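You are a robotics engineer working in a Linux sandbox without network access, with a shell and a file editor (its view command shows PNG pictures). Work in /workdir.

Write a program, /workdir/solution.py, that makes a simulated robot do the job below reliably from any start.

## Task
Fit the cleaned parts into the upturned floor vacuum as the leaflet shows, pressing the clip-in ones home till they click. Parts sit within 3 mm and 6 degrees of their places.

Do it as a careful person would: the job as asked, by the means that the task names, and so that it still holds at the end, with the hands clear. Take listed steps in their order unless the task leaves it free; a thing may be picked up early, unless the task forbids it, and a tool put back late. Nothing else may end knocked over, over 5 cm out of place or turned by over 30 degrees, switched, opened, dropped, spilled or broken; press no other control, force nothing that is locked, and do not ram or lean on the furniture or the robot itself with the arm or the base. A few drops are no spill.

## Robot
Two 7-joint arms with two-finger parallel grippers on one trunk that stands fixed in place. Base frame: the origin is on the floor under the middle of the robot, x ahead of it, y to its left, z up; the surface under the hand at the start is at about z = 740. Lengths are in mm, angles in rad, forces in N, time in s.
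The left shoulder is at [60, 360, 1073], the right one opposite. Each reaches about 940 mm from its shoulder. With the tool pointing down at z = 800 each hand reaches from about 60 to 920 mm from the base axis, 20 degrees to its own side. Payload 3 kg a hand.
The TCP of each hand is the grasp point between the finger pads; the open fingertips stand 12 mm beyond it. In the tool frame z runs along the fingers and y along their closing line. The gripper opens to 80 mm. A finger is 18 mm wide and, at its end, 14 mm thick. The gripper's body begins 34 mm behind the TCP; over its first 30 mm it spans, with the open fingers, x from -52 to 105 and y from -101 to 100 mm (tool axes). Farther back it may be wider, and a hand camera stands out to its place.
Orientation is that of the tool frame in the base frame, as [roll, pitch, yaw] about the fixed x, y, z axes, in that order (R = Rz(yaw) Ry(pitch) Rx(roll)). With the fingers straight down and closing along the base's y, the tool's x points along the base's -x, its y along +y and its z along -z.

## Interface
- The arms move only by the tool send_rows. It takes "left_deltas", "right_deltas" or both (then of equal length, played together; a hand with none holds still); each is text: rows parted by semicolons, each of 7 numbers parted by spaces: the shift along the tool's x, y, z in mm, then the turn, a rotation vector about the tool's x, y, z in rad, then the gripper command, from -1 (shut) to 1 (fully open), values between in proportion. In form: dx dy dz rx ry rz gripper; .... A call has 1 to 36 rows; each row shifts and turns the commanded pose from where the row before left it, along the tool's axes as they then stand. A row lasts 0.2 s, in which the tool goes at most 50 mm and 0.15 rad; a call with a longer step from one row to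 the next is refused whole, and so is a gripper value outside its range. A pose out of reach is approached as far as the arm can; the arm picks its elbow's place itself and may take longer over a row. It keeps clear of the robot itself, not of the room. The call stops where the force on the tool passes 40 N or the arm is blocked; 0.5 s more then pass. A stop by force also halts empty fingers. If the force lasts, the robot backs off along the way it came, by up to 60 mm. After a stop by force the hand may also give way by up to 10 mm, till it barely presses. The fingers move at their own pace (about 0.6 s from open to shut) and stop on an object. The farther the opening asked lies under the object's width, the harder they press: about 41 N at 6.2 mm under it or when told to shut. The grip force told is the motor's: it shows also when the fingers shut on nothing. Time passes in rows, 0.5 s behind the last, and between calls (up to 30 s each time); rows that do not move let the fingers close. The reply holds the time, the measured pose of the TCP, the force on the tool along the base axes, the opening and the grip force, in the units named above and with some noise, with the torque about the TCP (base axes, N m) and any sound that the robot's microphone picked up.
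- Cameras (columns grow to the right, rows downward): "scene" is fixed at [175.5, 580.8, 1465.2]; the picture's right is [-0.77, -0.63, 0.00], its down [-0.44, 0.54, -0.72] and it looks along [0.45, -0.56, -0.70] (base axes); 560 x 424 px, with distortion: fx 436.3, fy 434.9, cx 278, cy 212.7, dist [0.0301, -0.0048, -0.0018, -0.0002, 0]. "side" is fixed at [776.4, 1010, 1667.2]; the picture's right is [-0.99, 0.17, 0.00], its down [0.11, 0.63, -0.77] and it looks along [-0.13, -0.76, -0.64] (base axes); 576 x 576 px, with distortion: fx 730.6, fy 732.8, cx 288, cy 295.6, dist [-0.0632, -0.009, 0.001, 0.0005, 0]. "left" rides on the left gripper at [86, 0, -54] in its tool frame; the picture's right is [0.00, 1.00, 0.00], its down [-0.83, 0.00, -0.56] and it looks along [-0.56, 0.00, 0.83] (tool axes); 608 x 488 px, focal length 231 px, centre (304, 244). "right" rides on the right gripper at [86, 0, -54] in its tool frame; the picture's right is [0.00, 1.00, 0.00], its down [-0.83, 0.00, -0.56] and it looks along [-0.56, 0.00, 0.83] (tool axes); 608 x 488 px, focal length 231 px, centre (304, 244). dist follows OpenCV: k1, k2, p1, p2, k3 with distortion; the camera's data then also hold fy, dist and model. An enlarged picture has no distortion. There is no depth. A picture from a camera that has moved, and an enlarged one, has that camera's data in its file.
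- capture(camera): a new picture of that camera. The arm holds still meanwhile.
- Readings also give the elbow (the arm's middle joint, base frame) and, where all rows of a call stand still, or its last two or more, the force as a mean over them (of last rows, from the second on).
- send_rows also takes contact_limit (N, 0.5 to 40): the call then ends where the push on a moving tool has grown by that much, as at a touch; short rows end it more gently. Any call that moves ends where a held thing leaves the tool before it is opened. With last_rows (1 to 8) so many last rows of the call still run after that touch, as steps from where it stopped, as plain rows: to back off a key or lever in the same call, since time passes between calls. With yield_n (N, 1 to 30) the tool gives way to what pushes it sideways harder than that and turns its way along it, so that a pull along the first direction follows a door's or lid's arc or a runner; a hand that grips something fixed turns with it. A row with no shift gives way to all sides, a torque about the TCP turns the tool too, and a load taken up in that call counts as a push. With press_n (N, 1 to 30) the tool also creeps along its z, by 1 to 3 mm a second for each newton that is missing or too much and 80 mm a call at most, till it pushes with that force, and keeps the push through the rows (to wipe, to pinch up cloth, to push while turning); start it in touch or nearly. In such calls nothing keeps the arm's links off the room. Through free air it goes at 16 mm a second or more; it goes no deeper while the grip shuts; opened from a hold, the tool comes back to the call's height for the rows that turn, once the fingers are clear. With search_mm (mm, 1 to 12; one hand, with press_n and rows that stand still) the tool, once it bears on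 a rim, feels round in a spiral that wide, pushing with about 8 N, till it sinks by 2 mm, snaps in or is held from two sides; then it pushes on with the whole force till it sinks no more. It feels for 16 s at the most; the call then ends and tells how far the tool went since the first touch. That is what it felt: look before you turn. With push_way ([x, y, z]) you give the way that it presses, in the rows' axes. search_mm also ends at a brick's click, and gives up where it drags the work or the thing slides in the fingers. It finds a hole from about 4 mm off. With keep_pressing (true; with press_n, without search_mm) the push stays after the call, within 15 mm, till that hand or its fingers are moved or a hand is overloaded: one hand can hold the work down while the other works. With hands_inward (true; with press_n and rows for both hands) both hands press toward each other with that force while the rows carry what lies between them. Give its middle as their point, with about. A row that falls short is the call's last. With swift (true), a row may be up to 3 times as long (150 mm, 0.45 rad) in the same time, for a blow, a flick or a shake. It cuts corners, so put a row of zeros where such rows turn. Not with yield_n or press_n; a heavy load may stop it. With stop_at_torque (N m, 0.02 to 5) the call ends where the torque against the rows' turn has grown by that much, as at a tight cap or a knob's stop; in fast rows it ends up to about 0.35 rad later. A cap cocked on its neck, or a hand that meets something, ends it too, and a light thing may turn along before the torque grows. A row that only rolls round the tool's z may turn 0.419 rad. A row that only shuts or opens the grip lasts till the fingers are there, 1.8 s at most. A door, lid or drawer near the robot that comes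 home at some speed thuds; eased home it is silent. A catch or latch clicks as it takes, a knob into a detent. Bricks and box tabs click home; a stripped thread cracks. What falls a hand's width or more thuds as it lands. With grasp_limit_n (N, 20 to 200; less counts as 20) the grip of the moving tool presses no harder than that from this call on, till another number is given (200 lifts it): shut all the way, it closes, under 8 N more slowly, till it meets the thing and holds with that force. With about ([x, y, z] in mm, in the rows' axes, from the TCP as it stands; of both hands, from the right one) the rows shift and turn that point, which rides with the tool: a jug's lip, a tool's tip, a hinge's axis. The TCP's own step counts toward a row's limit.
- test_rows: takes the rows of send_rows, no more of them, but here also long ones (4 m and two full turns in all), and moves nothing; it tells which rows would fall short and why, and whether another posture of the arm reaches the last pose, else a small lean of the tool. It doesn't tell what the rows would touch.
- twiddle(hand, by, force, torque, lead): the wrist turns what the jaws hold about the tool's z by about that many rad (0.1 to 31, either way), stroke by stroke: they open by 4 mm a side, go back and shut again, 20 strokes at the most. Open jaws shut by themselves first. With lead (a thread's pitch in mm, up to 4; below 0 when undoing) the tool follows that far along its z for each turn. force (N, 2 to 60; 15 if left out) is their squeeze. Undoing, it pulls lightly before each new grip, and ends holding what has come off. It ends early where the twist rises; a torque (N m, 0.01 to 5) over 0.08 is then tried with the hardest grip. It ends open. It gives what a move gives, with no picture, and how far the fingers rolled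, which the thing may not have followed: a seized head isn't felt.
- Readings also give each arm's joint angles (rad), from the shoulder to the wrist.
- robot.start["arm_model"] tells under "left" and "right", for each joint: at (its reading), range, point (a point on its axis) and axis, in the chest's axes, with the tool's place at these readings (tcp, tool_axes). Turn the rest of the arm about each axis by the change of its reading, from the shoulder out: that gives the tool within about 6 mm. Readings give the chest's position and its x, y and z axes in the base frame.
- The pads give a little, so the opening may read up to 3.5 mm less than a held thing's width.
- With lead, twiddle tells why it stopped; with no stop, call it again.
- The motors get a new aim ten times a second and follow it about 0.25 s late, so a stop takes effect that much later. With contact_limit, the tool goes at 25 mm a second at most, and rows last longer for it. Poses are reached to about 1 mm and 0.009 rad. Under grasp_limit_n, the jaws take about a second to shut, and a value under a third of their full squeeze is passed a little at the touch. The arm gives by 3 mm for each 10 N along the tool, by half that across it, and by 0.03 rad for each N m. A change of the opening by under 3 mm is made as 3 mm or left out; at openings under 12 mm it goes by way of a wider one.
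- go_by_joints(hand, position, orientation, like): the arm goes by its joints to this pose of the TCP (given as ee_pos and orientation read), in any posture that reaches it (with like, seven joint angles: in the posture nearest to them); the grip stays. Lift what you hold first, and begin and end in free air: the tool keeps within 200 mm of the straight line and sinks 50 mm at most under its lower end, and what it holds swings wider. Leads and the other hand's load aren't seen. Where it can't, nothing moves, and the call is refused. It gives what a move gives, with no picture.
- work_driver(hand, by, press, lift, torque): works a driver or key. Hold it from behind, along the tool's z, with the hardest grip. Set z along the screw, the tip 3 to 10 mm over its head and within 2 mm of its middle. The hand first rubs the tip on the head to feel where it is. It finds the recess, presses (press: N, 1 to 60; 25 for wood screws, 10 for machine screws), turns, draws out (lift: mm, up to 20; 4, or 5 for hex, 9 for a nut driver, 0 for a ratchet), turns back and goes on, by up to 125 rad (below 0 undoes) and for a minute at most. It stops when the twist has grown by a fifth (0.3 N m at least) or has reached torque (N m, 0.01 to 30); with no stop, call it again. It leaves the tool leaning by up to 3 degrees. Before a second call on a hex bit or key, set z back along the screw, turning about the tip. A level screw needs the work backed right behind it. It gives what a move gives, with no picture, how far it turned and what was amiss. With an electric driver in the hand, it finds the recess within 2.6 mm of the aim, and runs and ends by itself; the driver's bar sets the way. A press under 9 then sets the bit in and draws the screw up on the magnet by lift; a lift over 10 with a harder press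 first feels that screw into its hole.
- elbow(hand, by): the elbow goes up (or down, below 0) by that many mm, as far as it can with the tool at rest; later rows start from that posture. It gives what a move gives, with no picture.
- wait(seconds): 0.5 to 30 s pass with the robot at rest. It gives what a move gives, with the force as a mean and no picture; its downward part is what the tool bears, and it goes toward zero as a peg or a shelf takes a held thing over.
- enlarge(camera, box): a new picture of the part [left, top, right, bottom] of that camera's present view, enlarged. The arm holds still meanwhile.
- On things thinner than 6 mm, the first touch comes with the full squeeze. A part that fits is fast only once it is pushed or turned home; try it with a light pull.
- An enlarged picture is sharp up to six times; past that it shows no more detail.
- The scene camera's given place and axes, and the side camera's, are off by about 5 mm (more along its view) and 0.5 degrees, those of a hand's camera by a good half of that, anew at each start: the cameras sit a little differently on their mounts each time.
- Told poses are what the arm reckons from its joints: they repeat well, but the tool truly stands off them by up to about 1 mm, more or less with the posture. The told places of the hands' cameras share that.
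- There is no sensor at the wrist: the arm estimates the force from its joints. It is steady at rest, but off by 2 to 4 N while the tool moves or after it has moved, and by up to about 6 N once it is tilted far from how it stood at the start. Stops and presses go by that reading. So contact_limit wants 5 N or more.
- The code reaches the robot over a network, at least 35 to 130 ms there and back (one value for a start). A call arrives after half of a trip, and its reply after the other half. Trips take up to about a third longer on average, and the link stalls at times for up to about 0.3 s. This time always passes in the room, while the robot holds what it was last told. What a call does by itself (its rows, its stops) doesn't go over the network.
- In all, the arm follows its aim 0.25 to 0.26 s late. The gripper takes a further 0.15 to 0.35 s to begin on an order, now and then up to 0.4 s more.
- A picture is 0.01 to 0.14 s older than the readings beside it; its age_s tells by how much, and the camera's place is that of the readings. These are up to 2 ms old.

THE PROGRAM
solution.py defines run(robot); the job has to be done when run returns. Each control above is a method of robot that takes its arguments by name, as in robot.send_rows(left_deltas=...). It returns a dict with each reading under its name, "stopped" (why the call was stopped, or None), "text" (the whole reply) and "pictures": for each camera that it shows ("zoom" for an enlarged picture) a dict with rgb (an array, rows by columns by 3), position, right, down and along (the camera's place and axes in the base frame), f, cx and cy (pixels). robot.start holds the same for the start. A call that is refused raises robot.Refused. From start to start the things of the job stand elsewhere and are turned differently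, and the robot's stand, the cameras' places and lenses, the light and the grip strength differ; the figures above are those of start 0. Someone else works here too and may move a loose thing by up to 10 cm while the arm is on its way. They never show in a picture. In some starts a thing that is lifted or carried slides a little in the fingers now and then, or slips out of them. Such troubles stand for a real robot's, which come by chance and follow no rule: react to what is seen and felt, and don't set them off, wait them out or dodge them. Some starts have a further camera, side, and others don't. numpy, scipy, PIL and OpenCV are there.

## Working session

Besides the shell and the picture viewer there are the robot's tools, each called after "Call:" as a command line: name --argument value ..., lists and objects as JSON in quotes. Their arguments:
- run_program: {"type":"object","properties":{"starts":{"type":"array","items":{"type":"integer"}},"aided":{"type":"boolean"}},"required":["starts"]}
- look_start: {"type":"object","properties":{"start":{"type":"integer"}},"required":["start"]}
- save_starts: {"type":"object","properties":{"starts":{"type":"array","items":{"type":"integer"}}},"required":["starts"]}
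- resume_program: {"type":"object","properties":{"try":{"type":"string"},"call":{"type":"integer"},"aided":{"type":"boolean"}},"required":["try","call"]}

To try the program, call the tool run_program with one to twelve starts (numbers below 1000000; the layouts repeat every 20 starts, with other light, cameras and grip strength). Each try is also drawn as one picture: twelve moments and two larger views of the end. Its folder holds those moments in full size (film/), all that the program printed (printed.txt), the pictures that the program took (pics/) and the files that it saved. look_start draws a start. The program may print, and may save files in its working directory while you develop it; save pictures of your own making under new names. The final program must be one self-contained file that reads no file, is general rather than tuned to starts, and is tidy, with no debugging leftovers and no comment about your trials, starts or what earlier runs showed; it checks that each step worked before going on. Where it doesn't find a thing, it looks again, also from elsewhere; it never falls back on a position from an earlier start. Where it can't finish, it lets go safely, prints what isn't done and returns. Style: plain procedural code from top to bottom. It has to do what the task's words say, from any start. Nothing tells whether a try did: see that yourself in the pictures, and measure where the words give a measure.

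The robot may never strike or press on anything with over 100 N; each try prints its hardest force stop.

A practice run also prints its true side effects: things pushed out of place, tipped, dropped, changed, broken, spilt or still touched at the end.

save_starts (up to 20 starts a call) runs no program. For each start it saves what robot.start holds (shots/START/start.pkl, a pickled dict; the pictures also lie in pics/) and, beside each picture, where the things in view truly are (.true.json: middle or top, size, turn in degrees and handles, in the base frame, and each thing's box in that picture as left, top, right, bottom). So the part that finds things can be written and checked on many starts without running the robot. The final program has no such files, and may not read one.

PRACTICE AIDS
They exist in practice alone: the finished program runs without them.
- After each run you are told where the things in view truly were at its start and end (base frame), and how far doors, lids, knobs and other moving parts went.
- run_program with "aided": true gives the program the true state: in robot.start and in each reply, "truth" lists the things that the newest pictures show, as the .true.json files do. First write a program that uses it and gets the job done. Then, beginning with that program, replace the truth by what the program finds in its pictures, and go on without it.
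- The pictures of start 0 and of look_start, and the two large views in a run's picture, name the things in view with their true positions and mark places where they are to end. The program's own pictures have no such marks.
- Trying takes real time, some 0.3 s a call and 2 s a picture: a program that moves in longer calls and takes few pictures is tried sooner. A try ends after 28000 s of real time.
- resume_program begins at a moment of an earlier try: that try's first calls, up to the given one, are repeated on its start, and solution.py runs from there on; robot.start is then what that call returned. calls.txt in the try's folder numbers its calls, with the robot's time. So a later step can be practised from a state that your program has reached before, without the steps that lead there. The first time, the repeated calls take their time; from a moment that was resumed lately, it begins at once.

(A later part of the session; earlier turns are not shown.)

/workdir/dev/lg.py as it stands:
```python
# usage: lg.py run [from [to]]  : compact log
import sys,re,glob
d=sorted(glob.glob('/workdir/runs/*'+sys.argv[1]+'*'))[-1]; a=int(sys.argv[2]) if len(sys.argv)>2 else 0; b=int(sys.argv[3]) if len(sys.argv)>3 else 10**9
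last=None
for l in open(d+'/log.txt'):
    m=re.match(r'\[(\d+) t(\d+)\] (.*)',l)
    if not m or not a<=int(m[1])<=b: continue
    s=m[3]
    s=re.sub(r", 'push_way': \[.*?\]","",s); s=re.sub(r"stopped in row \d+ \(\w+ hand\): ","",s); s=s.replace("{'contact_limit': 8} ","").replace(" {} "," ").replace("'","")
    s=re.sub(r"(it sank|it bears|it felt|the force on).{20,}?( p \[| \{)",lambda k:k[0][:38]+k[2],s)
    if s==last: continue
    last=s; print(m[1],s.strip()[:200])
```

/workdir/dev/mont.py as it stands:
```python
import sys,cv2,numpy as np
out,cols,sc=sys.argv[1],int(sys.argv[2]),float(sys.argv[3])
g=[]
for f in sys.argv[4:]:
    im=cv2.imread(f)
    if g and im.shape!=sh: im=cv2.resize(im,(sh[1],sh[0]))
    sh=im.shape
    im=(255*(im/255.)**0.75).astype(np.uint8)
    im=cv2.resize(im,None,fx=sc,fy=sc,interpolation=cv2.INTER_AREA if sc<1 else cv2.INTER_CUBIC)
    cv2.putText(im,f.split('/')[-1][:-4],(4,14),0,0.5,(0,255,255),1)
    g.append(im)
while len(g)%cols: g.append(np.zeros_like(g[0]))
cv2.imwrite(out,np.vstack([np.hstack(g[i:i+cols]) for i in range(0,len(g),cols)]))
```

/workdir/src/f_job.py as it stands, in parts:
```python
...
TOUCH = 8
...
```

Call:
run_program --starts '[78,70,66,73]'

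```text
start 78: the program ran to its end; ended at 1051 s after 712 calls; force stops 1, the hardest at 40 N; side effects: none; picture: runs/017_start78/film.png
truly, at the start (base frame, mm): floor vacuum chassis middle [589.0, 140.0, 773.0], turned -90.0 degrees; bristle roller middle [407.0, 375.0, 754.0], turned -94.0 degrees; rubber roller middle [494.0, 391.0, 754.0], turned -103.0 degrees; battery pack middle [627.0, -274.0, 751.0], turned 131.0 degrees; dust cup middle [408.0, -38.0, 762.0], turned -88.0 degrees; pleated filter middle [528.0, -138.0, 757.0], turned -27.0 degrees; brush guard middle [623.0, 385.0, 746.0], turned -95.0 degrees; wheel unit middle [737.0, 458.0, 755.0], turned 103.0 degrees; wheel unit middle [759.0, 156.0, 755.0], turned -2.0 degrees; battery cover middle [630.0, -167.0, 747.0], turned 5.0 degrees; ball caster middle [479.0, -44.0, 752.0], turned -175.0 degrees; corner brush middle [715.0, -73.0, 748.0], turned -79.0 degrees; corner brush middle [861.0, -170.0, 748.0], turned 138.0 degrees; dust cup lid middle [447.0, -218.0, 746.0], turned 97.0 degrees; red label bottle middle [629.0, -350.0, 800.0], turned -90.0 degrees; caster stand middle [549.0, -205.0, 749.0], turned -90.0 degrees
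truly, at the end (base frame, mm): floor vacuum chassis middle [589.0, 139.0, 773.0], turned -90.0 degrees; bristle roller middle [581.0, 139.0, 785.0], turned -90.0 degrees; rubber roller middle [613.0, 140.0, 785.0], turned 90.0 degrees; battery pack middle [525.0, 139.0, 784.0], turned -89.0 degrees; dust cup middle [673.0, 140.0, 784.0], turned -90.0 degrees; pleated filter middle [674.0, 104.0, 783.0], turned 90.0 degrees; brush guard middle [597.0, 139.0, 801.0], turned -90.0 degrees; wheel unit middle [597.0, 243.0, 794.0], turned 90.0 degrees; wheel unit middle [759.0, 156.0, 755.0], turned -2.0 degrees; battery cover middle [525.0, 139.0, 802.0], turned -90.0 degrees; ball caster middle [456.0, 496.0, 752.0], turned -49.0 degrees; corner brush middle [599.0, -86.0, 748.0], turned 60.0 degrees; corner brush middle [861.0, -170.0, 748.0], turned 138.0 degrees; dust cup lid middle [673.0, 140.0, 809.0], turned -90.0 degrees; green label bottle middle [544.0, -430.0, 800.0], turned -90.0 degrees
Not fitted: wheel, caster, brush, brush
calls 712 t 1051 real 919 surveys 2 {'=====': 22, 'LOST': 1, 'felt': 1, 'SLID': 2}

start 70: the program ran to its end; ended at 479 s after 311 calls; force stops 0; side effects: none; picture: runs/017_start70/film.png
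truly, at the start (base frame, mm): floor vacuum chassis middle [489.0, -10.0, 773.0], turned -90.0 degrees; bristle roller middle [338.0, 341.0, 754.0], turned -37.0 degrees; rubber roller middle [444.0, 238.0, 754.0], turned -95.0 degrees; battery pack middle [661.0, -89.0, 750.0], turned 84.0 degrees; dust cup middle [364.0, -235.0, 762.0], turned -71.0 degrees; pleated filter middle [307.0, -118.0, 757.0], turned 130.0 degrees; brush guard middle [538.0, 261.0, 746.0], turned -83.0 degrees; wheel unit middle [681.0, 357.0, 755.0], turned 110.0 degrees; wheel unit middle [649.0, 228.0, 755.0], turned -173.0 degrees; battery cover middle [567.0, -301.0, 747.0], turned -93.0 degrees; ball caster middle [342.0, -389.0, 752.0], turned 33.0 degrees; corner brush middle [571.0, -200.0, 748.0], turned 5.0 degrees; corner brush middle [658.0, -316.0, 748.0], turned -106.0 degrees; dust cup lid middle [455.0, -234.0, 746.0], turned -87.0 degrees; caster stand middle [449.0, -355.0, 749.0], turned -90.0 degrees; leaflet middle [793.0, -10.0, 873.0], turned -90.0 degrees
truly, at the end (base frame, mm): floor vacuum chassis middle [489.0, -10.0, 773.0], turned -90.0 degrees; bristle roller middle [338.0, 341.0, 754.0], turned -37.0 degrees; rubber roller middle [513.0, -10.0, 785.0], turned -90.0 degrees; battery pack middle [426.0, -10.0, 784.0], turned -90.0 degrees; dust cup middle [364.0, -235.0, 762.0], turned -71.0 degrees; pleated filter middle [307.0, -118.0, 757.0], turned 130.0 degrees; brush guard middle [538.0, 261.0, 746.0], turned -83.0 degrees; wheel unit middle [681.0, 357.0, 755.0], turned 110.0 degrees; wheel unit middle [649.0, 228.0, 755.0], turned -173.0 degrees; battery cover middle [425.0, -10.0, 802.0], turned -90.0 degrees; ball caster middle [342.0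, -389.0, 752.0], turned 33.0 degrees; corner brush middle [571.0, -200.0, 748.0], turned 5.0 degrees; corner brush middle [658.0, -316.0, 748.0], turned -106.0 degrees; dust cup lid middle [455.0, -234.0, 746.0], turned -87.0 degrees; green label bottle middle [444.0, -580.0, 800.0], turned -90.0 degrees; trigger head middle [427.0, -495.0, 772.0], turned 0.0 degrees
Not fitted: rubber roller, bristle roller, guard, cup, filter, lid, wheel, wheel, caster, brush, brush
calls 311 t 479 real 488 surveys 3 {'=====': 5, 'LOST': 1, 'pick failed': 1, 'SLID': 2, 'NO PLAN': 1, 'NOT HOME': 1, 'MISSING': 1}

start 66: the program ran to its end; ended at 977 s after 697 calls; force stops 0; side effects: none; picture: runs/017_start66/film.png
truly, at the start (base frame, mm): floor vacuum chassis middle [592.0, 93.0, 773.0], turned -91.0 degrees; bristle roller middle [408.0, 358.0, 754.0], turned 80.0 degrees; rubber roller middle [481.0, 346.0, 754.0], turned -88.0 degrees; battery pack middle [570.0, -135.0, 750.0], turned -78.0 degrees; dust cup middle [390.0, -141.0, 762.0], turned -166.0 degrees; pleated filter middle [379.0, -34.0, 757.0], turned -12.0 degrees; brush guard middle [603.0, 402.0, 746.0], turned -96.0 degrees; wheel unit middle [732.0, 430.0, 755.0], turned 159.0 degrees; wheel unit middle [668.0, 246.0, 755.0], turned -172.0 degrees; battery cover middle [602.0, -257.0, 747.0], turned 4.0 degrees; ball caster middle [368.0, -272.0, 752.0], turned 170.0 degrees; corner brush middle [660.0, -145.0, 748.0], turned -68.0 degrees; corner brush middle [820.0, -254.0, 748.0], turned -92.0 degrees; dust cup lid middle [501.0, -129.0, 746.0], turned -84.0 degrees; red label bottle middle [579.0, -400.0, 800.0], turned -90.0 degrees; trigger head middle [477.0,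 -395.0, 772.0], turned 0.0 degrees
truly, at the end (base frame, mm): floor vacuum chassis middle [592.0, 93.0, 773.0], turned -91.0 degrees; bristle roller middle [584.0, 94.0, 785.0], turned 89.0 degrees; rubber roller middle [616.0, 93.0, 785.0], turned -91.0 degrees; battery pack middle [527.0, 95.0, 784.0], turned -91.0 degrees; dust cup middle [677.0, 91.0, 784.0], turned -91.0 degrees; pleated filter middle [677.0, 55.0, 783.0], turned 90.0 degrees; brush guard middle [600.0, 93.0, 801.0], turned -91.0 degrees; wheel unit middle [602.0, 197.0, 794.0], turned 89.0 degrees; wheel unit middle [668.0, 246.0, 755.0], turned -172.0 degrees; battery cover middle [528.0, 94.0, 802.0], turned -91.0 degrees; ball caster middle [368.0, -272.0, 752.0], turned 170.0 degrees; corner brush middle [620.0, -270.0, 748.0], turned -60.0 degrees; corner brush middle [601.0, -130.0, 748.0], turned 120.0 degrees; dust cup lid middle [677.0, 91.0, 809.0], turned -91.0 degrees; green label bottle middle [494.0, -480.0, 800.0], turned -90.0 degrees; trigger head middle [477.0, -395.0, 772.0], turned 0.0 degrees
Not fitted: wheel, caster, brush, brush
calls 697 t 978 real 903 surveys 1 {'=====': 23, 'felt': 1, 'SLID': 4}

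start 73: the program ran to its end; ended at 1366 s after 948 calls; force stops 0; side effects: none; picture: runs/017_start73/film.png
truly, at the start (base frame, mm): floor vacuum chassis middle [539.0, 90.0, 773.0], turned -90.0 degrees; bristle roller middle [367.0, 241.0, 754.0], turned -89.0 degrees; rubber roller middle [463.0, 401.0, 754.0], turned -92.0 degrees; battery pack middle [787.0, -246.0, 750.0], turned 14.0 degrees; dust cup middle [416.0, -124.0, 762.0], turned -75.0 degrees; pleated filter middle [392.0, -260.0, 757.0], turned -34.0 degrees; brush guard middle [580.0, 420.0, 746.0], turned -93.0 degrees; wheel unit middle [384.0, 379.0, 755.0], turned -71.0 degrees; wheel unit middle [600.0, 263.0, 755.0], turned -61.0 degrees; battery cover middle [597.0, -146.0, 747.0], turned -95.0 degrees; ball caster middle [335.0, -165.0, 752.0], turned 20.0 degrees; corner brush middle [681.0, -155.0, 748.0], turned -167.0 degrees; corner brush middle [632.0, -277.0, 748.0], turned 36.0 degrees; dust cup lid middle [507.0, -149.0, 746.0], turned -86.0 degrees; red label bottle middle [579.0, -400.0, 800.0], turned -90.0 degrees; trigger head middle [477.0, -395.0, 772.0], turned 0.0 degrees
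truly, at the end (base frame, mm): floor vacuum chassis middle [539.0, 90.0, 773.0], turned -90.0 degrees; bristle roller middle [531.0, 91.0, 785.0], turned -90.0 degrees; rubber roller middle [563.0, 90.0, 785.0], turned 90.0 degrees; battery pack middle [474.0, 91.0, 784.0], turned 90.0 degrees; dust cup middle [625.0, 91.0, 784.0], turned -90.0 degrees; pleated filter middle [625.0, 55.0, 783.0], turned 91.0 degrees; brush guard middle [547.0, 90.0, 801.0], turned 90.0 degrees; wheel unit middle [547.0, 194.0, 794.0], turned 90.0 degrees; wheel unit middle [600.0, 263.0, 755.0], turned -61.0 degrees; battery cover middle [475.0, 90.0, 802.0], turned -90.0 degrees; ball caster middle [335.0, -165.0, 752.0], turned 20.0 degrees; corner brush middle [466.0, -143.0, 748.0], turned -60.0 degrees; corner brush middle [632.0, -277.0, 748.0], turned 36.0 degrees; dust cup lid middle [625.0, 91.0, 809.0], turned -90.0 degrees; green label bottle middle [494.0, -480.0, 800.0], turned -90.0 degrees; trigger head middle [477.0, -395.0, 772.0], turned 0.0 degrees
Not fitted: wheel, caster, brush, brush
calls 948 t 1366 real 1215 surveys 6 {'=====': 27, 'LOST': 2, 'pick failed': 2, 'felt': 1, 'SLID': 1}
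```

```bash
cd /workdir && cat > dev/s.sh <<'EOF'
#!/bin/bash
# short log: only the unusual lines
python3 /workdir/dev/lg.py "$@" | grep -v -E " chassis \[|pressed .* [01]$|snap\}|held .* slid \[[^]]*\] [0-9.]+  gap|leaflet|gripped|last look .* (0\.[4-9][0-9]*|1.0)$|down .*enough|^[0-9]+ TOUCH|chassis found|calibrated|closer" | cut -c1-${W:-150}
EOF
chmod +x dev/s.sh; for s in 78 66 73; do echo "--- $s"; dev/s.sh 017_start$s 340; done
```

```text
--- 78
345 ===== wheel left [-8,0,24,-85.9,0,158.2] [694,356,739.2] False 12.68
368 ===== wheel left [0,0,50,0,0,-90.0] [595.4,243.1,763.3] True 1.32
399 {press_n: 30} the force on the tool passed its limit {heard: snap, stops so far: 1, the hardest at 40 N} p [596.2,244.3,836.3] F [-1.7,-1.6,1.9] g
400 {stops so far: 1, the hardest at 40 N} p [595.6,243.4,885.9] F [-0.6,-1.7,-0.8] gap 0.0
402 {stops so far: 1, the hardest at 40 N} p [330.1,559.2,1123.8] F [-0.3,-1.6,-0.8] gap 0.0
404 ===== brush right [-3.2,5.6,15.5,0,0,120.0] [684,-216,739.2] False 0.5
405 {stops so far: 1, the hardest at 40 N} p [334.1,-561.6,1122.4] F [-0.9,0.1,0.1] gap 33.9
407 {stops so far: 1, the hardest at 40 N} p [666,-49.1,826.3] F [-1,0.1,-1.0] gap 33.9
410 {stops so far: 1, the hardest at 40 N} p [706.1,-63.2,799.8] F [-1.5,0.9,-0.2] gap 33.9
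411 {stops so far: 1, the hardest at 40 N} p [706.2,-62.8,774.4] F [-0.2,0,-0.5] gap 33.9
412 {stops so far: 1, the hardest at 40 N} p [706,-63,755.4] F [-1.6,0.2,0.1] gap 33.9
413 {stops so far: 1, the hardest at 40 N} p [706,-62.9,755.5] F [-1.4,0,0.3] gap 22.7
414 {stops so far: 1, the hardest at 40 N} p [706,-62.9,755.5] F [-1.5,0,0.2] gap 22.7
416 {contact_limit: 12}  {stops so far: 1, the hardest at 40 N} p [705.8,-62.7,779.6] F [-1.3,-0.4,-0.4] gap 22.7
418 {stops so far: 1, the hardest at 40 N} p [690,-215.6,779.5] F [-1.1,0.3,-0.6] gap 22.7
419 held brush still [0.3,-0.5,0.4] 0.5 slid [1.4,-0.4,0,-1.6] 0.94 SLID gap 22.7
420 {stops so far: 1, the hardest at 40 N} p [691.9,-216.2,769.1] F [-0.8,-0.4,-1.4] gap 22.7
421 {stops so far: 1, the hardest at 40 N} p [691.5,-215,758.9] F [-0.5,0.1,0.5] gap 22.7
422 {stops so far: 1, the hardest at 40 N} p [691.8,-216,756.1] F [-1,0.3,-0.3] gap 22.7
423 {stops so far: 1, the hardest at 40 N} p [691.7,-215.9,755.7] F [-1.8,0.4,-0.6] gap 29.7
424 {stops so far: 1, the hardest at 40 N} p [692.1,-216.4,825.4] F [-0.9,-0.2,-0.4] gap 29.7
426 {stops so far: 1, the hardest at 40 N} p [331.7,-561,1124.0] F [-0.9,-0.1,-1.0] gap 29.7
428 ===== caster left [-5.5,0,26,0,-45,0.0] [502.9,407.3,751.2] False 0.5
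429 {stops so far: 1, the hardest at 40 N} p [330.3,559.6,1123.6] F [0.2,-1.7,-0.6] gap 33.9
431 {stops so far: 1, the hardest at 40 N} p [455.5,-11.8,837.3] F [-3.7,-2.8,0.7] gap 33.9
432 {stops so far: 1, the hardest at 40 N} p [444.1,-45,812.7] F [-3.1,-4.1,0.9] gap 33.9
435 {stops so far: 1, the hardest at 40 N} p [470.4,-44.3,802.5] F [-3.9,-2.7,2.1] gap 33.9
436 {stops so far: 1, the hardest at 40 N} p [470.8,-44.7,777.1] F [-4.3,-3.1,2.1] gap 33.9
437 {stops so far: 1, the hardest at 40 N} p [470.2,-43.5,757.6] F [-2.7,-2.8,1.3] gap 33.9
438 {stops so far: 1, the hardest at 40 N} p [470.3,-43.5,757.6] F [-2.7,-2.9,1.3] gap 22.4
439 {stops so far: 1, the hardest at 40 N} p [470.3,-43.5,757.6] F [-2.6,-2.9,1.2] gap 22.4
441 {contact_limit: 12}  {stops so far: 1, the hardest at 40 N} p [470.7,-44.1,782.4] F [-2.7,-4.1,-0.2] gap 22.4
443 {stops so far: 1, the hardest at 40 N} p [526.5,420.9,781.0] F [-0.4,2.2,-2.8] gap 22.4
445 {stops so far: 1, the hardest at 40 N} p [525.7,420.2,771.4] F [1.7,1.8,-2.7] gap 22.4
446 {stops so far: 1, the hardest at 40 N} p [525.9,420.7,762.0] F [2.2,2.2,-2.5] gap 22.4
447 {stops so far: 1, the hardest at 40 N} p [525.5,421.5,758.2] F [-0.3,3,2.0] gap 22.4
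448 {stops so far: 1, the hardest at 40 N} p [525.5,421.6,758.2] F [1.2,2.3,-2.2] gap 30.5
449 {stops so far: 1, the hardest at 40 N} p [526.3,421,827.1] F [1,2.1,-2.8] gap 30.5
451 ===== caster left [-5.5,0,26,0,-57,0.0] [524,316.6,751.2] False 0.0
452 {stops so far: 1, the hardest at 40 N} p [526.2,421,827.2] F [0.4,2.1,-2.3] gap 34.4
454 {stops so far: 1, the hardest at 40 N} p [554.9,437.7,813.6] F [0.3,0.1,-1.8] gap 34.4
457 {stops so far: 1, the hardest at 40 N} p [523.8,425.1,802.5] F [0.8,1.7,-1.3] gap 34.4
458 {stops so far: 1, the hardest at 40 N} p [523.7,425,777.3] F [0.7,2.2,-1.2] gap 34.4
459 {stops so far: 1, the hardest at 40 N} p [524.5,424.8,757.6] F [1.6,1.3,-2.1] gap 34.4
460 {stops so far: 1, the hardest at 40 N} p [524.5,424.8,757.5] F [1.8,1.2,-2.0] gap 22.7
461 {stops so far: 1, the hardest at 40 N} p [524.5,424.8,757.6] F [1.6,1.2,-2.0] gap 22.7
463 {contact_limit: 12}  {stops so far: 1, the hardest at 40 N} p [523.3,424.8,781.9] F [0.4,1.3,-3.1] gap 22.7
465 {stops so far: 1, the hardest at 40 N} p [524.2,343.4,782.0] F [0.8,-0.2,-1.5] gap 22.7
467 {stops so far: 1, the hardest at 40 N} p [525,343.9,771.8] F [0.3,0.2,-1.7] gap 22.7
468 {stops so far: 1, the hardest at 40 N} p [524.5,343.4,761.0] F [0.6,-0.5,-2.3] gap 22.7
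469 {stops so far: 1, the hardest at 40 N} p [524.6,343.6,757.8] F [0.5,-0.4,-0.9] gap 22.7
470 {stops so far: 1, the hardest at 40 N} p [524.5,343.8,757.7] F [0.3,-0.1,0.9] gap 29.7
471 {stops so far: 1, the hardest at 40 N} p [524.2,343.7,827.6] F [0.1,0.9,-1.6] gap 29.7
473 ===== caster left [-5.5,0,26,0,-57,0.0] [618.6,450,751.2] False 0.0
474 {stops so far: 1, the hardest at 40 N} p [524.3,343.9,827.4] F [-0.1,0.9,-1.7] gap 33.6
476 {stops so far: 1, the hardest at 40 N} p [524.9,377.3,814.2] F [0.2,0,-1.3] gap 33.6
479 {stops so far: 1, the hardest at 40 N} p [524.3,342.7,802.5] F [0.9,-0.5,-1.2] gap 33.6
480 {stops so far: 1, the hardest at 40 N} p [524.7,343.1,777.3] F [-0.2,-1.5,-1.2] gap 33.6
481 {stops so far: 1, the hardest at 40 N} p [523.8,342.5,757.1] F [-0.2,-0.4,-2.1] gap 33.6
482 {stops so far: 1, the hardest at 40 N} p [523.8,342.5,757.2] F [-0.1,-0.4,-1.9] gap 22.4
483 {stops so far: 1, the hardest at 40 N} p [523.8,342.5,757.2] F [-0.2,-0.4,-1.8] gap 22.4
485 {contact_limit: 12}  {stops so far: 1, the hardest at 40 N} p [525.2,342.9,782.4] F [0.3,-1.2,-2.7] gap 22.4
487 the held thing left the tool {stops so far: 1, the hardest at 40 N} p [549.9,365.9,816.5] F [1.2,0.1,-1.5] gap 0.0
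487 LOST caster 0.0 [549.4,365.4,815.9]
488 {stops so far: 1, the hardest at 40 N} p [549.9,365.9,816.5] F [1.5,0.5,-1.5] gap 30.0
489 {stops so far: 1, the hardest at 40 N} p [549.7,365.9,886.2] F [0.6,-0.3,-1.9] gap 30.0
491 {stops so far: 1, the hardest at 40 N} p [351.4,455.6,1054.9] F [0.5,0.5,-1.6] gap 30.0
494 {stops so far: 1, the hardest at 40 N} p [340.4,215,1054.8] F [0.3,1,-2.1] gap 30.0
497 {stops so far: 1, the hardest at 40 N} p [535.6,305,1065.3] F [0.4,-0.2,-0.8] gap 30.0
500 {stops so far: 1, the hardest at 40 N} p [674,145.5,1074.6] F [0.1,-0.6,-1.3] gap 30.0
503 {stops so far: 1, the hardest at 40 N} p [695.3,415.8,1076.4] F [-1.5,-1.1,-1.2] gap 30.0
506 {stops so far: 1, the hardest at 40 N} p [512.3,574.8,1064.4] F [-1.1,-0.2,-1.5] gap 30.0
509 {stops so far: 1, the hardest at 40 N} p [330.1,559.8,1123.7] F [-0.9,-1.3,-1.5] gap 30.0
511 {stops so far: 1, the hardest at 40 N} p [351.5,-454.5,1053.4] F [-0.3,1.3,-1.0] gap 29.7
514 {stops so far: 1, the hardest at 40 N} p [340.3,-215.6,1052.3] F [-0.6,0.5,-1.0] gap 29.7
517 {stops so far: 1, the hardest at 40 N} p [535.2,-305.3,1063.9] F [-0.2,0.1,-1.1] gap 29.7
520 {stops so far: 1, the hardest at 40 N} p [674.3,-144.6,1074.2] F [-0.6,-0.4,-0.2] gap 29.7
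523 {stops so far: 1, the hardest at 40 N} p [695.1,-415.4,1075.3] F [0.1,0.8,0.3] gap 29.7
526 {stops so far: 1, the hardest at 40 N} p [513.4,-575.1,1062.7] F [-0.2,0.2,0.4] gap 29.7
529 {stops so far: 1, the hardest at 40 N} p [744,-176.5,1077.6] F [0.6,-0.6,0.6] gap 29.7
530 survey [587.7,139.1,797.2,0,0,-90.0] wheel:0.41@728,156 brush:0.41@683,-216 caster:0.34@543,433 brush:0.85@867,-177  []
532 {stops so far: 1, the hardest at 40 N} p [328.3,-557.6,1125.4] F [-0.5,0.6,-1.0] gap 29.7
534 ===== caster left [-5.5,0,26,0,-53,0.0] [440.9,502.7,751.2] False 0.5
535 {stops so far: 1, the hardest at 40 N} p [330.2,559.9,1123.7] F [-1,-1.1,-1.4] gap 33.9
537 {stops so far: 1, the hardest at 40 N} p [541.2,380.2,814.2] F [-2.7,-1.7,-0.6] gap 33.9
538 last look caster [0.3,-2,0.0] 2.22 0.39
540 {stops so far: 1, the hardest at 40 N} p [541.7,405.6,802.2] F [-3,-2.2,-1.3] gap 33.9
541 {stops so far: 1, the hardest at 40 N} p [541.6,405.2,777.4] F [-3.2,-2,-0.5] gap 33.9
542 {stops so far: 1, the hardest at 40 N} p [541.4,406.1,758.1] F [-3.2,-1.8,-0.3] gap 33.9
543 {stops so far: 1, the hardest at 40 N} p [541.2,406,756.9] F [-3.5,-1.3,-0.2] gap 22.7
546 {contact_limit: 12}  {stops so far: 1, the hardest at 40 N} p [541.7,404.9,783.4] F [-3.1,-0.7,-1.0] gap 22.7
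548 {stops so far: 1, the hardest at 40 N} p [462,491.9,780.2] F [0.3,2,-1.9] gap 22.7
550 {stops so far: 1, the hardest at 40 N} p [461.6,490.8,771.6] F [0.3,0.1,-1.1] gap 22.7
551 {stops so far: 1, the hardest at 40 N} p [462,490.9,760.8] F [-0.7,-0.1,-3.6] gap 22.7
552 {stops so far: 1, the hardest at 40 N} p [461.9,491,756.7] F [-2.1,0.4,-1.3] gap 22.7
553 {stops so far: 1, the hardest at 40 N} p [461.9,491,756.6] F [-1.2,0.4,-3.4] gap 29.7
554 {stops so far: 1, the hardest at 40 N} p [462.8,491.5,826.3] F [-0.8,0.6,-3.3] gap 29.7
556 {stops so far: 1, the hardest at 40 N} p [330.7,560.3,1124.2] F [-0.7,-3.1,-1.2] gap 29.7
558 ===== brush right [-3.2,5.6,15.5,0,0,120.0] [594,-94,739.2] False 0.66
559 {stops so far: 1, the hardest at 40 N} p [328.7,-557.6,1125.4] F [-0.1,-0.6,-1.0] gap 33.9
561 {stops so far: 1, the hardest at 40 N} p [658.6,-172.8,826.9] F [-1,-0.5,0.0] gap 33.9
564 {stops so far: 1, the hardest at 40 N} p [679.8,-210.8,799.3] F [-1.1,1.2,-1.2] gap 33.9
565 {stops so far: 1, the hardest at 40 N} p [679.3,-210.7,775.3] F [0.1,-0.2,-0.1] gap 33.9
566 {stops so far: 1, the hardest at 40 N} p [679.8,-210.2,754.0] F [-1.1,-1.1,0.8] gap 33.9
567 {stops so far: 1, the hardest at 40 N} p [679.7,-210.3,754.0] F [-1.2,-1.1,1.0] gap 22.7
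568 {stops so far: 1, the hardest at 40 N} p [679.7,-210.3,754.0] F [-1.3,-1.2,0.7] gap 22.7
570 {contact_limit: 12}  {stops so far: 1, the hardest at 40 N} p [680.1,-210.3,779.4] F [-0.3,0.9,-0.5] gap 22.4
572 {stops so far: 1, the hardest at 40 N} p [597,-88.2,779.1] F [-1.5,-0.1,0.4] gap 22.4
573 held brush still [0.3,0.5,0.4] 0.49 slid [0.8,0.5,0.8,-2.0] 0.93 SLID gap 22.4
574 {stops so far: 1, the hardest at 40 N} p [598.1,-88.2,768.4] F [-0.6,0.1,-1.8] gap 22.4
575 {stops so far: 1, the hardest at 40 N} p [598.2,-87.4,758.6] F [0.3,0.3,-0.1] gap 22.4
577 {stops so far: 1, the hardest at 40 N} p [598.9,-88.1,755.5] F [-0.8,-0.5,-0.4] gap 29.4
578 {stops so far: 1, the hardest at 40 N} p [598.4,-88.2,825.1] F [-1,-0.1,-0.6] gap 29.4
580 ===== brush right [-3.2,5.6,15.5,0,0,120.0] [682,-214,739.2] False 0.16
581 {stops so far: 1, the hardest at 40 N} p [598.5,-88.2,825.0] F [-1.1,-0.3,-0.5] gap 33.6
583 {stops so far: 1, the hardest at 40 N} p [618.8,-51.3,828.0] F [-0.9,0.1,-1.1] gap 33.6
586 {stops so far: 1, the hardest at 40 N} p [597.1,-89.4,799.4] F [-1.2,0.1,-0.1] gap 33.6
587 {stops so far: 1, the hardest at 40 N} p [597.9,-89.6,774.6] F [-0.3,-0.6,-0.1] gap 33.6
588 {stops so far: 1, the hardest at 40 N} p [598,-89.3,754.4] F [0.1,-1.4,-0.2] gap 33.6
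589 {stops so far: 1, the hardest at 40 N} p [598,-89.2,754.4] F [0.2,-1.4,-0.1] gap 22.7
590 {stops so far: 1, the hardest at 40 N} p [598,-89.2,754.4] F [0.2,-1.3,-0.3] gap 22.7
592 {contact_limit: 12}  {stops so far: 1, the hardest at 40 N} p [597.6,-89.6,779.7] F [-0.8,-0.5,-1.3] gap 22.7
594 {stops so far: 1, the hardest at 40 N} p [682.2,-207.6,779.8] F [-1,-0.7,0.0] gap 22.7
596 {stops so far: 1, the hardest at 40 N} p [682.7,-207,768.0] F [-0.6,0.1,-0.7] gap 22.7
597 {stops so far: 1, the hardest at 40 N} p [683,-208.1,757.7] F [0.1,-0.6,0.0] gap 22.7
598 {stops so far: 1, the hardest at 40 N} p [683,-207.1,754.3] F [0.6,-1.6,1.9] gap 22.7
599 {stops so far: 1, the hardest at 40 N} p [682.8,-207,753.3] F [0,-1.1,0.3] gap 29.7
600 {stops so far: 1, the hardest at 40 N} p [682.5,-207.2,823.4] F [-0.7,-1,-0.3] gap 29.7
602 ===== brush right [-3.2,5.6,15.5,0,0,120.0] [594,-94,739.2] False 0.16
603 {stops so far: 1, the hardest at 40 N} p [682.5,-207.2,823.1] F [-0.9,-0.7,-0.3] gap 33.6
605 {stops so far: 1, the hardest at 40 N} p [681.9,-165.7,827.3] F [-0.4,-0.7,-1.7] gap 33.6
608 {stops so far: 1, the hardest at 40 N} p [682.6,-207.2,800.0] F [-0.2,-1.2,1.6] gap 33.6
609 {stops so far: 1, the hardest at 40 N} p [681.2,-206.1,774.8] F [-0.7,0,0.1] gap 33.6
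610 {stops so far: 1, the hardest at 40 N} p [681.7,-207.6,754.6] F [0.4,0,-0.6] gap 33.6
611 {stops so far: 1, the hardest at 40 N} p [681.7,-207.5,754.6] F [0.4,0.1,-0.5] gap 22.7
612 {stops so far: 1, the hardest at 40 N} p [681.6,-207.5,754.6] F [0.4,-0.2,-0.4] gap 22.7
614 {contact_limit: 12}  {stops so far: 1, the hardest at 40 N} p [682.1,-206,779.8] F [-0.7,-0.6,-0.7] gap 22.7
616 {stops so far: 1, the hardest at 40 N} p [596.9,-89.1,779.1] F [-1.4,-1.1,-0.1] gap 22.7
618 {stops so far: 1, the hardest at 40 N} p [597.5,-89,768.0] F [-0.3,-0.3,-0.2] gap 22.7
619 {stops so far: 1, the hardest at 40 N} p [597.4,-89.4,758.7] F [-0.6,-0.4,-0.5] gap 22.7
620 {stops so far: 1, the hardest at 40 N} p [597.4,-89.8,754.7] F [-0.5,-1.1,-0.3] gap 22.7
621 {stops so far: 1, the hardest at 40 N} p [597.5,-89.8,754.7] F [-1.1,-0.7,-0.7] gap 29.7
622 {stops so far: 1, the hardest at 40 N} p [597.2,-89.8,824.5] F [-1.7,-0.7,-0.8] gap 29.7
624 ===== brush right [-3.2,5.6,15.5,0,0,120.0] [682,-214,739.2] False 0.16
625 {stops so far: 1, the hardest at 40 N} p [597.3,-89.8,824.4] F [-1.6,-0.9,-0.8] gap 33.6
627 {stops so far: 1, the hardest at 40 N} p [618.2,-51.9,827.3] F [-1.5,-0.6,-1.1] gap 33.6
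630 {stops so far: 1, the hardest at 40 N} p [597.3,-88.6,799.8] F [-1.5,-0.3,0.3] gap 33.6
631 {stops so far: 1, the hardest at 40 N} p [597.1,-89.6,774.4] F [-1,0.3,-0.6] gap 33.6
632 {stops so far: 1, the hardest at 40 N} p [597.5,-89.2,755.3] F [-0.8,-0.7,0.2] gap 33.6
633 {stops so far: 1, the hardest at 40 N} p [597.5,-89.2,755.4] F [-0.8,-0.9,0.4] gap 22.4
634 {stops so far: 1, the hardest at 40 N} p [597.4,-89.2,755.4] F [-0.8,-0.6,0.2] gap 22.4
636 {contact_limit: 12}  {stops so far: 1, the hardest at 40 N} p [596.7,-88.3,779.1] F [-1.5,-0.9,-0.6] gap 22.4
638 {stops so far: 1, the hardest at 40 N} p [682.4,-208.1,780.5] F [-1.8,0,-0.3] gap 22.4
640 {stops so far: 1, the hardest at 40 N} p [682.2,-208.3,769.0] F [-1.1,0.8,0.6] gap 22.4
641 {stops so far: 1, the hardest at 40 N} p [683.4,-206.6,759.7] F [-1,-1,0.4] gap 22.4
642 {stops so far: 1, the hardest at 40 N} p [682.2,-208.1,755.2] F [-0.9,0,1.3] gap 22.4
643 {stops so far: 1, the hardest at 40 N} p [682.1,-208.1,755.2] F [-1,-0.3,0.2] gap 29.4
644 {stops so far: 1, the hardest at 40 N} p [683.1,-208.1,825.0] F [-0.7,1.2,0.0] gap 29.4
646 ===== brush right [-3.2,5.6,15.5,0,0,120.0] [594,-94,739.2] False 0.16
647 {stops so far: 1, the hardest at 40 N} p [683.1,-208.1,824.7] F [-0.8,1.3,0.0] gap 33.6
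649 {stops so far: 1, the hardest at 40 N} p [682.1,-165,827.0] F [-0.7,0.1,-1.4] gap 33.6
652 {stops so far: 1, the hardest at 40 N} p [681.5,-208.1,800.1] F [-0.1,0,-1.0] gap 33.6
653 {stops so far: 1, the hardest at 40 N} p [682.1,-208,775.1] F [-0.7,0.5,-0.2] gap 33.6
654 {stops so far: 1, the hardest at 40 N} p [681.6,-208.2,754.2] F [-1.1,0.2,0.5] gap 33.6
655 {stops so far: 1, the hardest at 40 N} p [681.6,-208.2,754.3] F [-1.1,0.3,0.5] gap 22.7
656 {stops so far: 1, the hardest at 40 N} p [681.6,-208.2,754.3] F [-1.2,0.3,0.6] gap 22.7
658 {contact_limit: 12}  {stops so far: 1, the hardest at 40 N} p [681.5,-207.8,780.1] F [-0.7,-0.5,-0.5] gap 22.7
660 {stops so far: 1, the hardest at 40 N} p [597.3,-88,778.1] F [-1.1,-0.3,-0.6] gap 22.7
662 {stops so far: 1, the hardest at 40 N} p [598.1,-89.3,767.9] F [-1.4,-1,0.0] gap 22.7
663 {stops so far: 1, the hardest at 40 N} p [597.2,-88.9,758.4] F [-0.6,0.3,-0.6] gap 22.7
664 {stops so far: 1, the hardest at 40 N} p [598.3,-88.7,754.8] F [-1.4,-0.8,-0.3] gap 22.7
665 {stops so far: 1, the hardest at 40 N} p [598.3,-88.6,754.8] F [-1.2,-0.6,-0.1] gap 29.7
666 {stops so far: 1, the hardest at 40 N} p [598.3,-88.5,824.4] F [-1.5,0.6,0.0] gap 29.7
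668 ===== brush right [-3.2,5.6,15.5,0,0,120.0] [682,-214,739.2] False 0.16
669 {stops so far: 1, the hardest at 40 N} p [598.3,-88.6,824.3] F [-1.6,0.8,0.2] gap 33.6
671 {stops so far: 1, the hardest at 40 N} p [618.8,-51.9,827.0] F [-1.2,-0.2,-1.4] gap 33.6
674 {stops so far: 1, the hardest at 40 N} p [597.1,-88.7,800.1] F [-1.6,0.7,0.7] gap 33.6
675 {stops so far: 1, the hardest at 40 N} p [597.2,-88.3,774.6] F [-0.5,0.5,0.7] gap 33.6
676 {stops so far: 1, the hardest at 40 N} p [597.2,-87.3,755.0] F [-0.4,-0.5,-0.7] gap 33.6
677 {stops so far: 1, the hardest at 40 N} p [597.3,-87.3,755.1] F [-0.4,-0.2,-0.8] gap 22.4
678 {stops so far: 1, the hardest at 40 N} p [597.3,-87.3,755.1] F [-0.2,-0.1,-0.8] gap 22.4
680 {contact_limit: 12}  {stops so far: 1, the hardest at 40 N} p [597.2,-88.9,779.0] F [-1.3,-0.6,-1.2] gap 22.4
682 {stops so far: 1, the hardest at 40 N} p [682.4,-206.3,779.4] F [-1.2,-0.2,-0.3] gap 22.4
684 {stops so far: 1, the hardest at 40 N} p [682.6,-206.9,768.9] F [-1.5,-0.7,-0.2] gap 22.4
685 {stops so far: 1, the hardest at 40 N} p [682.7,-207.1,759.5] F [-1.4,-0.9,-0.8] gap 22.4
686 {stops so far: 1, the hardest at 40 N} p [683,-206.5,755.3] F [-0.5,-0.3,-0.2] gap 22.4
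687 {stops so far: 1, the hardest at 40 N} p [683,-206.5,755.2] F [-0.1,-0.7,-0.4] gap 29.4
688 {stops so far: 1, the hardest at 40 N} p [682.7,-206.9,825.2] F [-1,0.2,-1.0] gap 29.4
690 ===== brush right [-3.2,5.6,15.5,0,0,120.0] [594,-94,739.2] False 0.16
691 {stops so far: 1, the hardest at 40 N} p [682.7,-207,825.0] F [-1.2,0.1,-0.7] gap 33.6
693 {stops so far: 1, the hardest at 40 N} p [682.5,-164.8,826.6] F [-1,-0.5,-1.6] gap 33.6
696 {stops so far: 1, the hardest at 40 N} p [682.6,-206.5,800.0] F [-1.3,0.1,0.1] gap 33.6
697 {stops so far: 1, the hardest at 40 N} p [682.6,-207.2,774.3] F [-1.9,-0.3,0.1] gap 33.6
698 {stops so far: 1, the hardest at 40 N} p [682,-205.7,755.2] F [-0.5,-0.7,-0.1] gap 33.6
699 {stops so far: 1, the hardest at 40 N} p [682,-205.6,755.1] F [-0.4,-0.7,-0.1] gap 22.4
700 {stops so far: 1, the hardest at 40 N} p [682,-205.5,755.1] F [-0.6,-0.6,-0.2] gap 22.4
702 {contact_limit: 12}  {stops so far: 1, the hardest at 40 N} p [682.8,-207.1,780.3] F [-1.2,-0.4,-1.9] gap 22.4
704 {stops so far: 1, the hardest at 40 N} p [597.4,-88,778.6] F [-1.7,-0.3,-0.7] gap 22.4
706 {stops so far: 1, the hardest at 40 N} p [598.4,-87.6,768.6] F [-0.5,-0.8,-0.9] gap 22.4
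707 {stops so far: 1, the hardest at 40 N} p [597.7,-87.7,759.6] F [-0.3,0.1,-0.9] gap 22.4
708 {stops so far: 1, the hardest at 40 N} p [598.4,-87.4,755.4] F [-1.8,-0.3,1.6] gap 22.4
709 {stops so far: 1, the hardest at 40 N} p [598.6,-87.5,754.3] F [-0.4,-0.9,-0.3] gap 29.4
710 {stops so far: 1, the hardest at 40 N} p [598.4,-88,824.6] F [-0.8,-0.6,-1.2] gap 29.4
712 {stops so far: 1, the hardest at 40 N} p [329.8,-558.7,1124.6] F [-0.2,0.3,-1.1] gap 29.4
712 real seconds 919.24
--- 66
352 ===== wheel left [-8,0,24,-127.3,0,127.3] [623.8,400.8,755.4] False 22.88
374 ===== wheel left [-8,0,24,-85.9,0,158.2] [650,416,740.4] False 12.65
396 ===== wheel left [0,0,50,0,0,-90.0] [602.4,198.4,764.5] True 1.28
431 ===== brush right [-3.3,-5.6,15.5,0,0,60.0] [618,-262,740.4] False 1.57
453 ===== brush right [4.7,0,17.4,0,-15,0.0] [568,-144,740.4] False 1.57
477 ===== brush left [6.5,0,15.5,0,0,180.0] [470,-152,740.4] False 0.5
499 ===== brush left [6.5,0,15.5,0,0,0.0] [602,408,740.4] False 0.8
514 held brush still [0.2,-0.7,0.3] 0.71 slid [0.3,-0.6,0.3,-1.8] 0.93 SLID gap 22.9
521 ===== brush left [6.5,0,15.5,0,0,0.0] [458,-120,740.4] False 0.81
543 ===== brush left [6.5,0,15.5,0,0,0.0] [580,-140,740.4] False 0.01
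565 ===== brush left [6.5,0,15.5,0,0,0.0] [478,-88,740.4] False 0.07
580 held brush still [0.2,-0.3,0.3] 0.67 slid [0.3,-0.4,0.1,-2.3] 0.88 SLID gap 22.7
587 ===== brush left [6.5,0,15.5,0,0,0.0] [578,-146,740.4] False 0.07
609 ===== brush left [6.5,0,15.5,0,0,0.0] [468,-156,740.4] False 0.0
631 ===== brush left [6.5,0,15.5,0,0,0.0] [600,-136,740.4] False 0.0
653 ===== brush left [6.5,0,15.5,0,0,0.0] [478,-132,740.4] False 0.0
675 ===== brush left [6.5,0,15.5,0,0,0.0] [606,-136,740.4] False 0.0
697 real seconds 902.75
--- 73
362 ===== cup left [13.6,0,42,0,0,-90.0] [624.5,89.2,763.7] True 5.34
366 last look cup [0.6,-3.1,0] 179.88 0.0
404 survey [539.6,89.6,799.2,0,0,-90.1] wheel:0.88@375,407 cup:0.82@380,-82 filter:0.81@393,-261 wheel:0.79@585,289 caster:0.65@319,-172 lid:0.63@507,
408 ===== cup left [13.6,0,42,0,0,90.0] [624.6,89.5,763.7] True 6.15
438 ===== filter left [0,0,37,0,0,90.0] [624.7,53.4,765.7] True 3.53
468 ===== lid left [-1.8,0,18.4,-23.5,0,178.5] [624.7,89.1,802.9] True 2.07
488 {press_n: 9, search_mm: 4}  {the left tool went since the first touch: [1.6, 0.6, 0.0]} p [626.6,93.2,824.5] F [-2.4,1,8.0] gap 49.1
488 felt lid [2.5,1.1,4.3]
510 ===== wheel left [-8,0,24,0,-37,0.0] [370,300,741.1] False 12.69
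534 ===== wheel right [0,0,50,0,0,-90.0] [547.4,193.4,765.2] True 1.7
536 test_rows: right hand would fall short: row 7, 8 (row 7: the arm would meet the other arm; short by 111.0 mm and 0.332 rad; another posture of the
537 test_rows: right hand would fall short: row 2, 3, 4, 5, 6, 7, 8 (row 2: joint 4 at its end (1 is at the shoulder); short by 8.0 mm and 0.035 rad; 
547 pick failed 17.9
587 survey [539.3,89.5,799.3,0,0,-90.0] wheel:0.76@585,289 wheel:0.71@370,301 brush:0.49@625,-283 caster:0.47@319,-171 brush:0.46@689,-153  []
591 ===== wheel right [0,0,50,0,0,90.0] [547.3,193.5,765.3] True 1.7
593 test_rows: right hand would fall short: row 7, 8 (row 7: the arm would meet the other arm; short by 106.0 mm and 0.314 rad; another posture of the
594 test_rows: right hand would fall short: row 2, 3, 4, 5, 6, 7, 8 (row 2: joint 4 at its end (1 is at the shoulder); short by 7.0 mm and 0.017 rad; 
604 pick failed 17.9
644 survey [539.6,89.7,799.3,0,0,-90.0] wheel:0.82@369,301 wheel:0.73@585,289 caster:0.65@319,-173 brush:0.59@625,-283 brush:0.57@689,-153  []
646 ===== wheel left [0,-1.8,51.9,11.8,11.8,-89.4] [547.6,193.7,765.3] True 3.16
681 ===== brush right [-3.2,5.6,15.5,0,0,-60.0] [552,-144,741.1] False 1.52
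703 ===== brush right [-3.3,-5.6,15.5,0,0,-120.0] [664,-168,741.1] False 0.93
725 ===== brush right [-3.3,-5.6,15.5,0,0,-120.0] [530,-142,741.1] False 1.31
749 ===== brush left [-3.2,5.6,15.5,0,0,120.0] [412,-94,741.1] False 0.92
771 ===== brush left [-3.2,5.6,15.5,0,0,120.0] [600,-152,741.1] False 0.42
787 held brush still [0.1,-0.8,0.1] 0.13 slid [0.5,-0.3,0.5,7.7] 0.55 SLID gap 22.6
794 ===== brush left [-3.2,5.6,15.5,0,0,120.0] [460,-136,741.1] False 0.0
816 ===== brush left [-3.2,5.6,15.5,0,0,120.0] [604,-152,741.1] False 0.0
838 ===== brush left [-3.2,5.6,15.5,0,0,120.0] [462,-136,741.1] False 0.0
860 ===== brush left [-3.2,5.6,15.5,0,0,120.0] [600,-152,741.1] False 0.0
882 ===== brush left [-3.2,5.6,15.5,0,0,120.0] [460,-136,741.1] False 0.0
904 ===== brush left [-3.2,5.6,15.5,0,0,120.0] [604,-152,741.1] False 0.0
926 ===== brush left [-3.2,5.6,15.5,0,0,120.0] [462,-136,741.1] False 0.0
948 real seconds 1214.9
```

```bash
cd /workdir && python3 dev/lg.py 017_start70 130 | cut -c1-180; python3 dev/mont.py 2>&1 | head -3; ls runs/017_start70/film
```

```text
130 {press_n: 30}  {heard: snap} p [426,-9.7,821.4] F [-7.2,-10.9,30.3] gap 0.0
130 pressed cover [-0.1,-0.2,-0.2] [-7.2, -10.9, 30.3] 1
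133 ===== rubber roller right [0,0,21.5,0,0,0.0] [514.3,-9.5,771.5] True 3.84
137 last look rubber roller [0.1,-0.7,0.0] 0.23 0.69
144 gripped rubber roller 24.1 [-0.2,-0.2,-0.1,-0.2,0,-0.3] pushed [0.2] 0.69
148 held rubber roller still [0,0,0] 0.28 slid [2.1,-0.3,-3.8,0.8] 0.55 SLID gap 24.1
149 chassis [0,-0.2,0.5,0,0,0.1] 0.93
152 held rubber roller still [0,0.8,0.0] 0.51 slid [-1.5,0.7,0,-2.1] 0.77 SLID gap 23.8
155 TOUCH p [446.5,240.3,764.2] F [2.2,-0.1,1.7] gap 23.8
155 down rubber roller short 0.0 [1.1,1.4,5.8] enough 5
159 held rubber roller still [0,-0.2,0.0] 0.76 slid [0,-0.2,0,-0.9] 0.79  gap 23.8
162 TOUCH p [444.9,239,764.1] F [0.4,-2.1,-0.5] gap 23.8
162 down rubber roller short 0.0 [-0.3,0.1,5.7] enough 5
166 held rubber roller still [0.1,0,0.0] 0.72 slid [0.4,-0.1,-0.1,-1.2] 0.8  gap 23.8
169 TOUCH p [446.3,240.2,764.2] F [0,-0.2,0.8] gap 23.8
169 down rubber roller short 0.0 [1.1,1.2,5.7] enough 5
173 held rubber roller still [-0.1,-0.3,0.0] 0.75 slid [0.1,-0.3,-0.2,-1.2] 0.79  gap 23.8
176 TOUCH p [445.5,239.7,764.2] F [0.9,-1,2.7] gap 23.8
176 down rubber roller short 0.0 [0.7,0.7,5.7] enough 5
177 LOST rubber roller 23.8 [445.6,239.7,779.0]
178 TOUCH p [445.9,240.5,764.1] F [1.4,0.4,0.7] gap 23.8
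218 chassis found 0.92 [(np.float32(-0.229), 0.83), (np.float32(-0.091), 0.35)]
218 leaflet 699.51 -211.74 192.28 -0.5
218 survey [489.7,-9.1,798.8,0,0,-90.2] wheel:0.72@680,232 wheel:0.69@694,329 bristle roller:0.67@339,342 lid:0.65@456,-233 cup:0.64@365,-233 filter:0.54@307,-116 rubber roller:0.5
220 ===== rubber roller left [-1.8,0,23.4,-23.5,0,178.5] [514,-9.2,771.8] True 6.04
224 last look rubber roller [0.3,0.3,0.0] 0.12 0.65
231 gripped rubber roller 24.1 [-0.4,-0.7,0.5,-0.1,0.3,0.1] pushed [-0.3] 0.62
235 held rubber roller still [0.2,0.2,0] 0.87 slid [0.8,0.1,-2.1,-0.9] 0.95  gap 24.1
236 chassis [-0.4,0.4,0.1,-0.1,0,0] 0.97
239 down rubber roller short 19.62 [0,0.5,19.0] enough 22
246 TOUCH p [513,-78.7,824.5] F [-0.4,1,0.2] gap 0.0
247 pressed rubber roller [-0.1,-0.7,13.3] [-3.8, 3.9, 11.3] 0
248 {press_n: 15, search_mm: 3}  {the left tool went since the first touch: [3.2, -0.2, -0.1]} p [516.4,-78.9,824.1] F [1.1,0.9,8.2] gap 0.0
248 pressed rubber roller [3,-0.8,13.3] [1.1, 0.9, 8.2] 0
254 TOUCH p [514.2,61.2,824.1] F [-0.7,1.2,-0.3] gap 0.0
255 pressed rubber roller [0.7,0.2,13.4] [-3.0, 2.8, 10.5] 0
256 {press_n: 15, search_mm: 3} it sank and bears again, or is held fr {the left tool went since the first touch: [-4.7, -1.0, -12.8]} p [509.4,60,811.1] F [0.3,-0.3,0.4] gap 0.0
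256 pressed rubber roller [-4,-0.9,0.5] [0.3, -0.3, 0.4] 0
257 NOT HOME rubber roller
259 ===== rubber roller left [-69.5,0,28,0,0,180.0] [514.3,-8.8,771.9] True 9.62
263 last look rubber roller [0.3,-4,0] 0.32 0.27
269 pick failed 0.0
309 chassis found 0.93 [(np.float32(-0.234), 0.82), (np.float32(-0.098), 0.34)]
309 leaflet 699.21 -211.76 204.28 -0.5
309 survey [489.8,-9.2,798.6,0,0,-90.1] lid:0.81@455,-233 filter:0.70@307,-117 caster:0.64@326,-396 wheel:0.61@680,233 bristle roller:0.58@338,343 wheel:0.56@694,329 cup:0.47@365,-
309 NO PLAN rubber roller
311 real seconds 487.93
Traceback (most recent call last):
  File "/workdir/dev/mont.py", line 2, in <module>
    out,cols,sc=sys.argv[1],int(sys.argv[2]),float(sys.argv[3])
00_0s.png
01_18s.png
02_41s.png
03_59s.png
04_114s.png
05_135s.png
06_168s.png
07_201s.png
08_249s.png
09_320s.png
10_414s.png
11_479s.png
```

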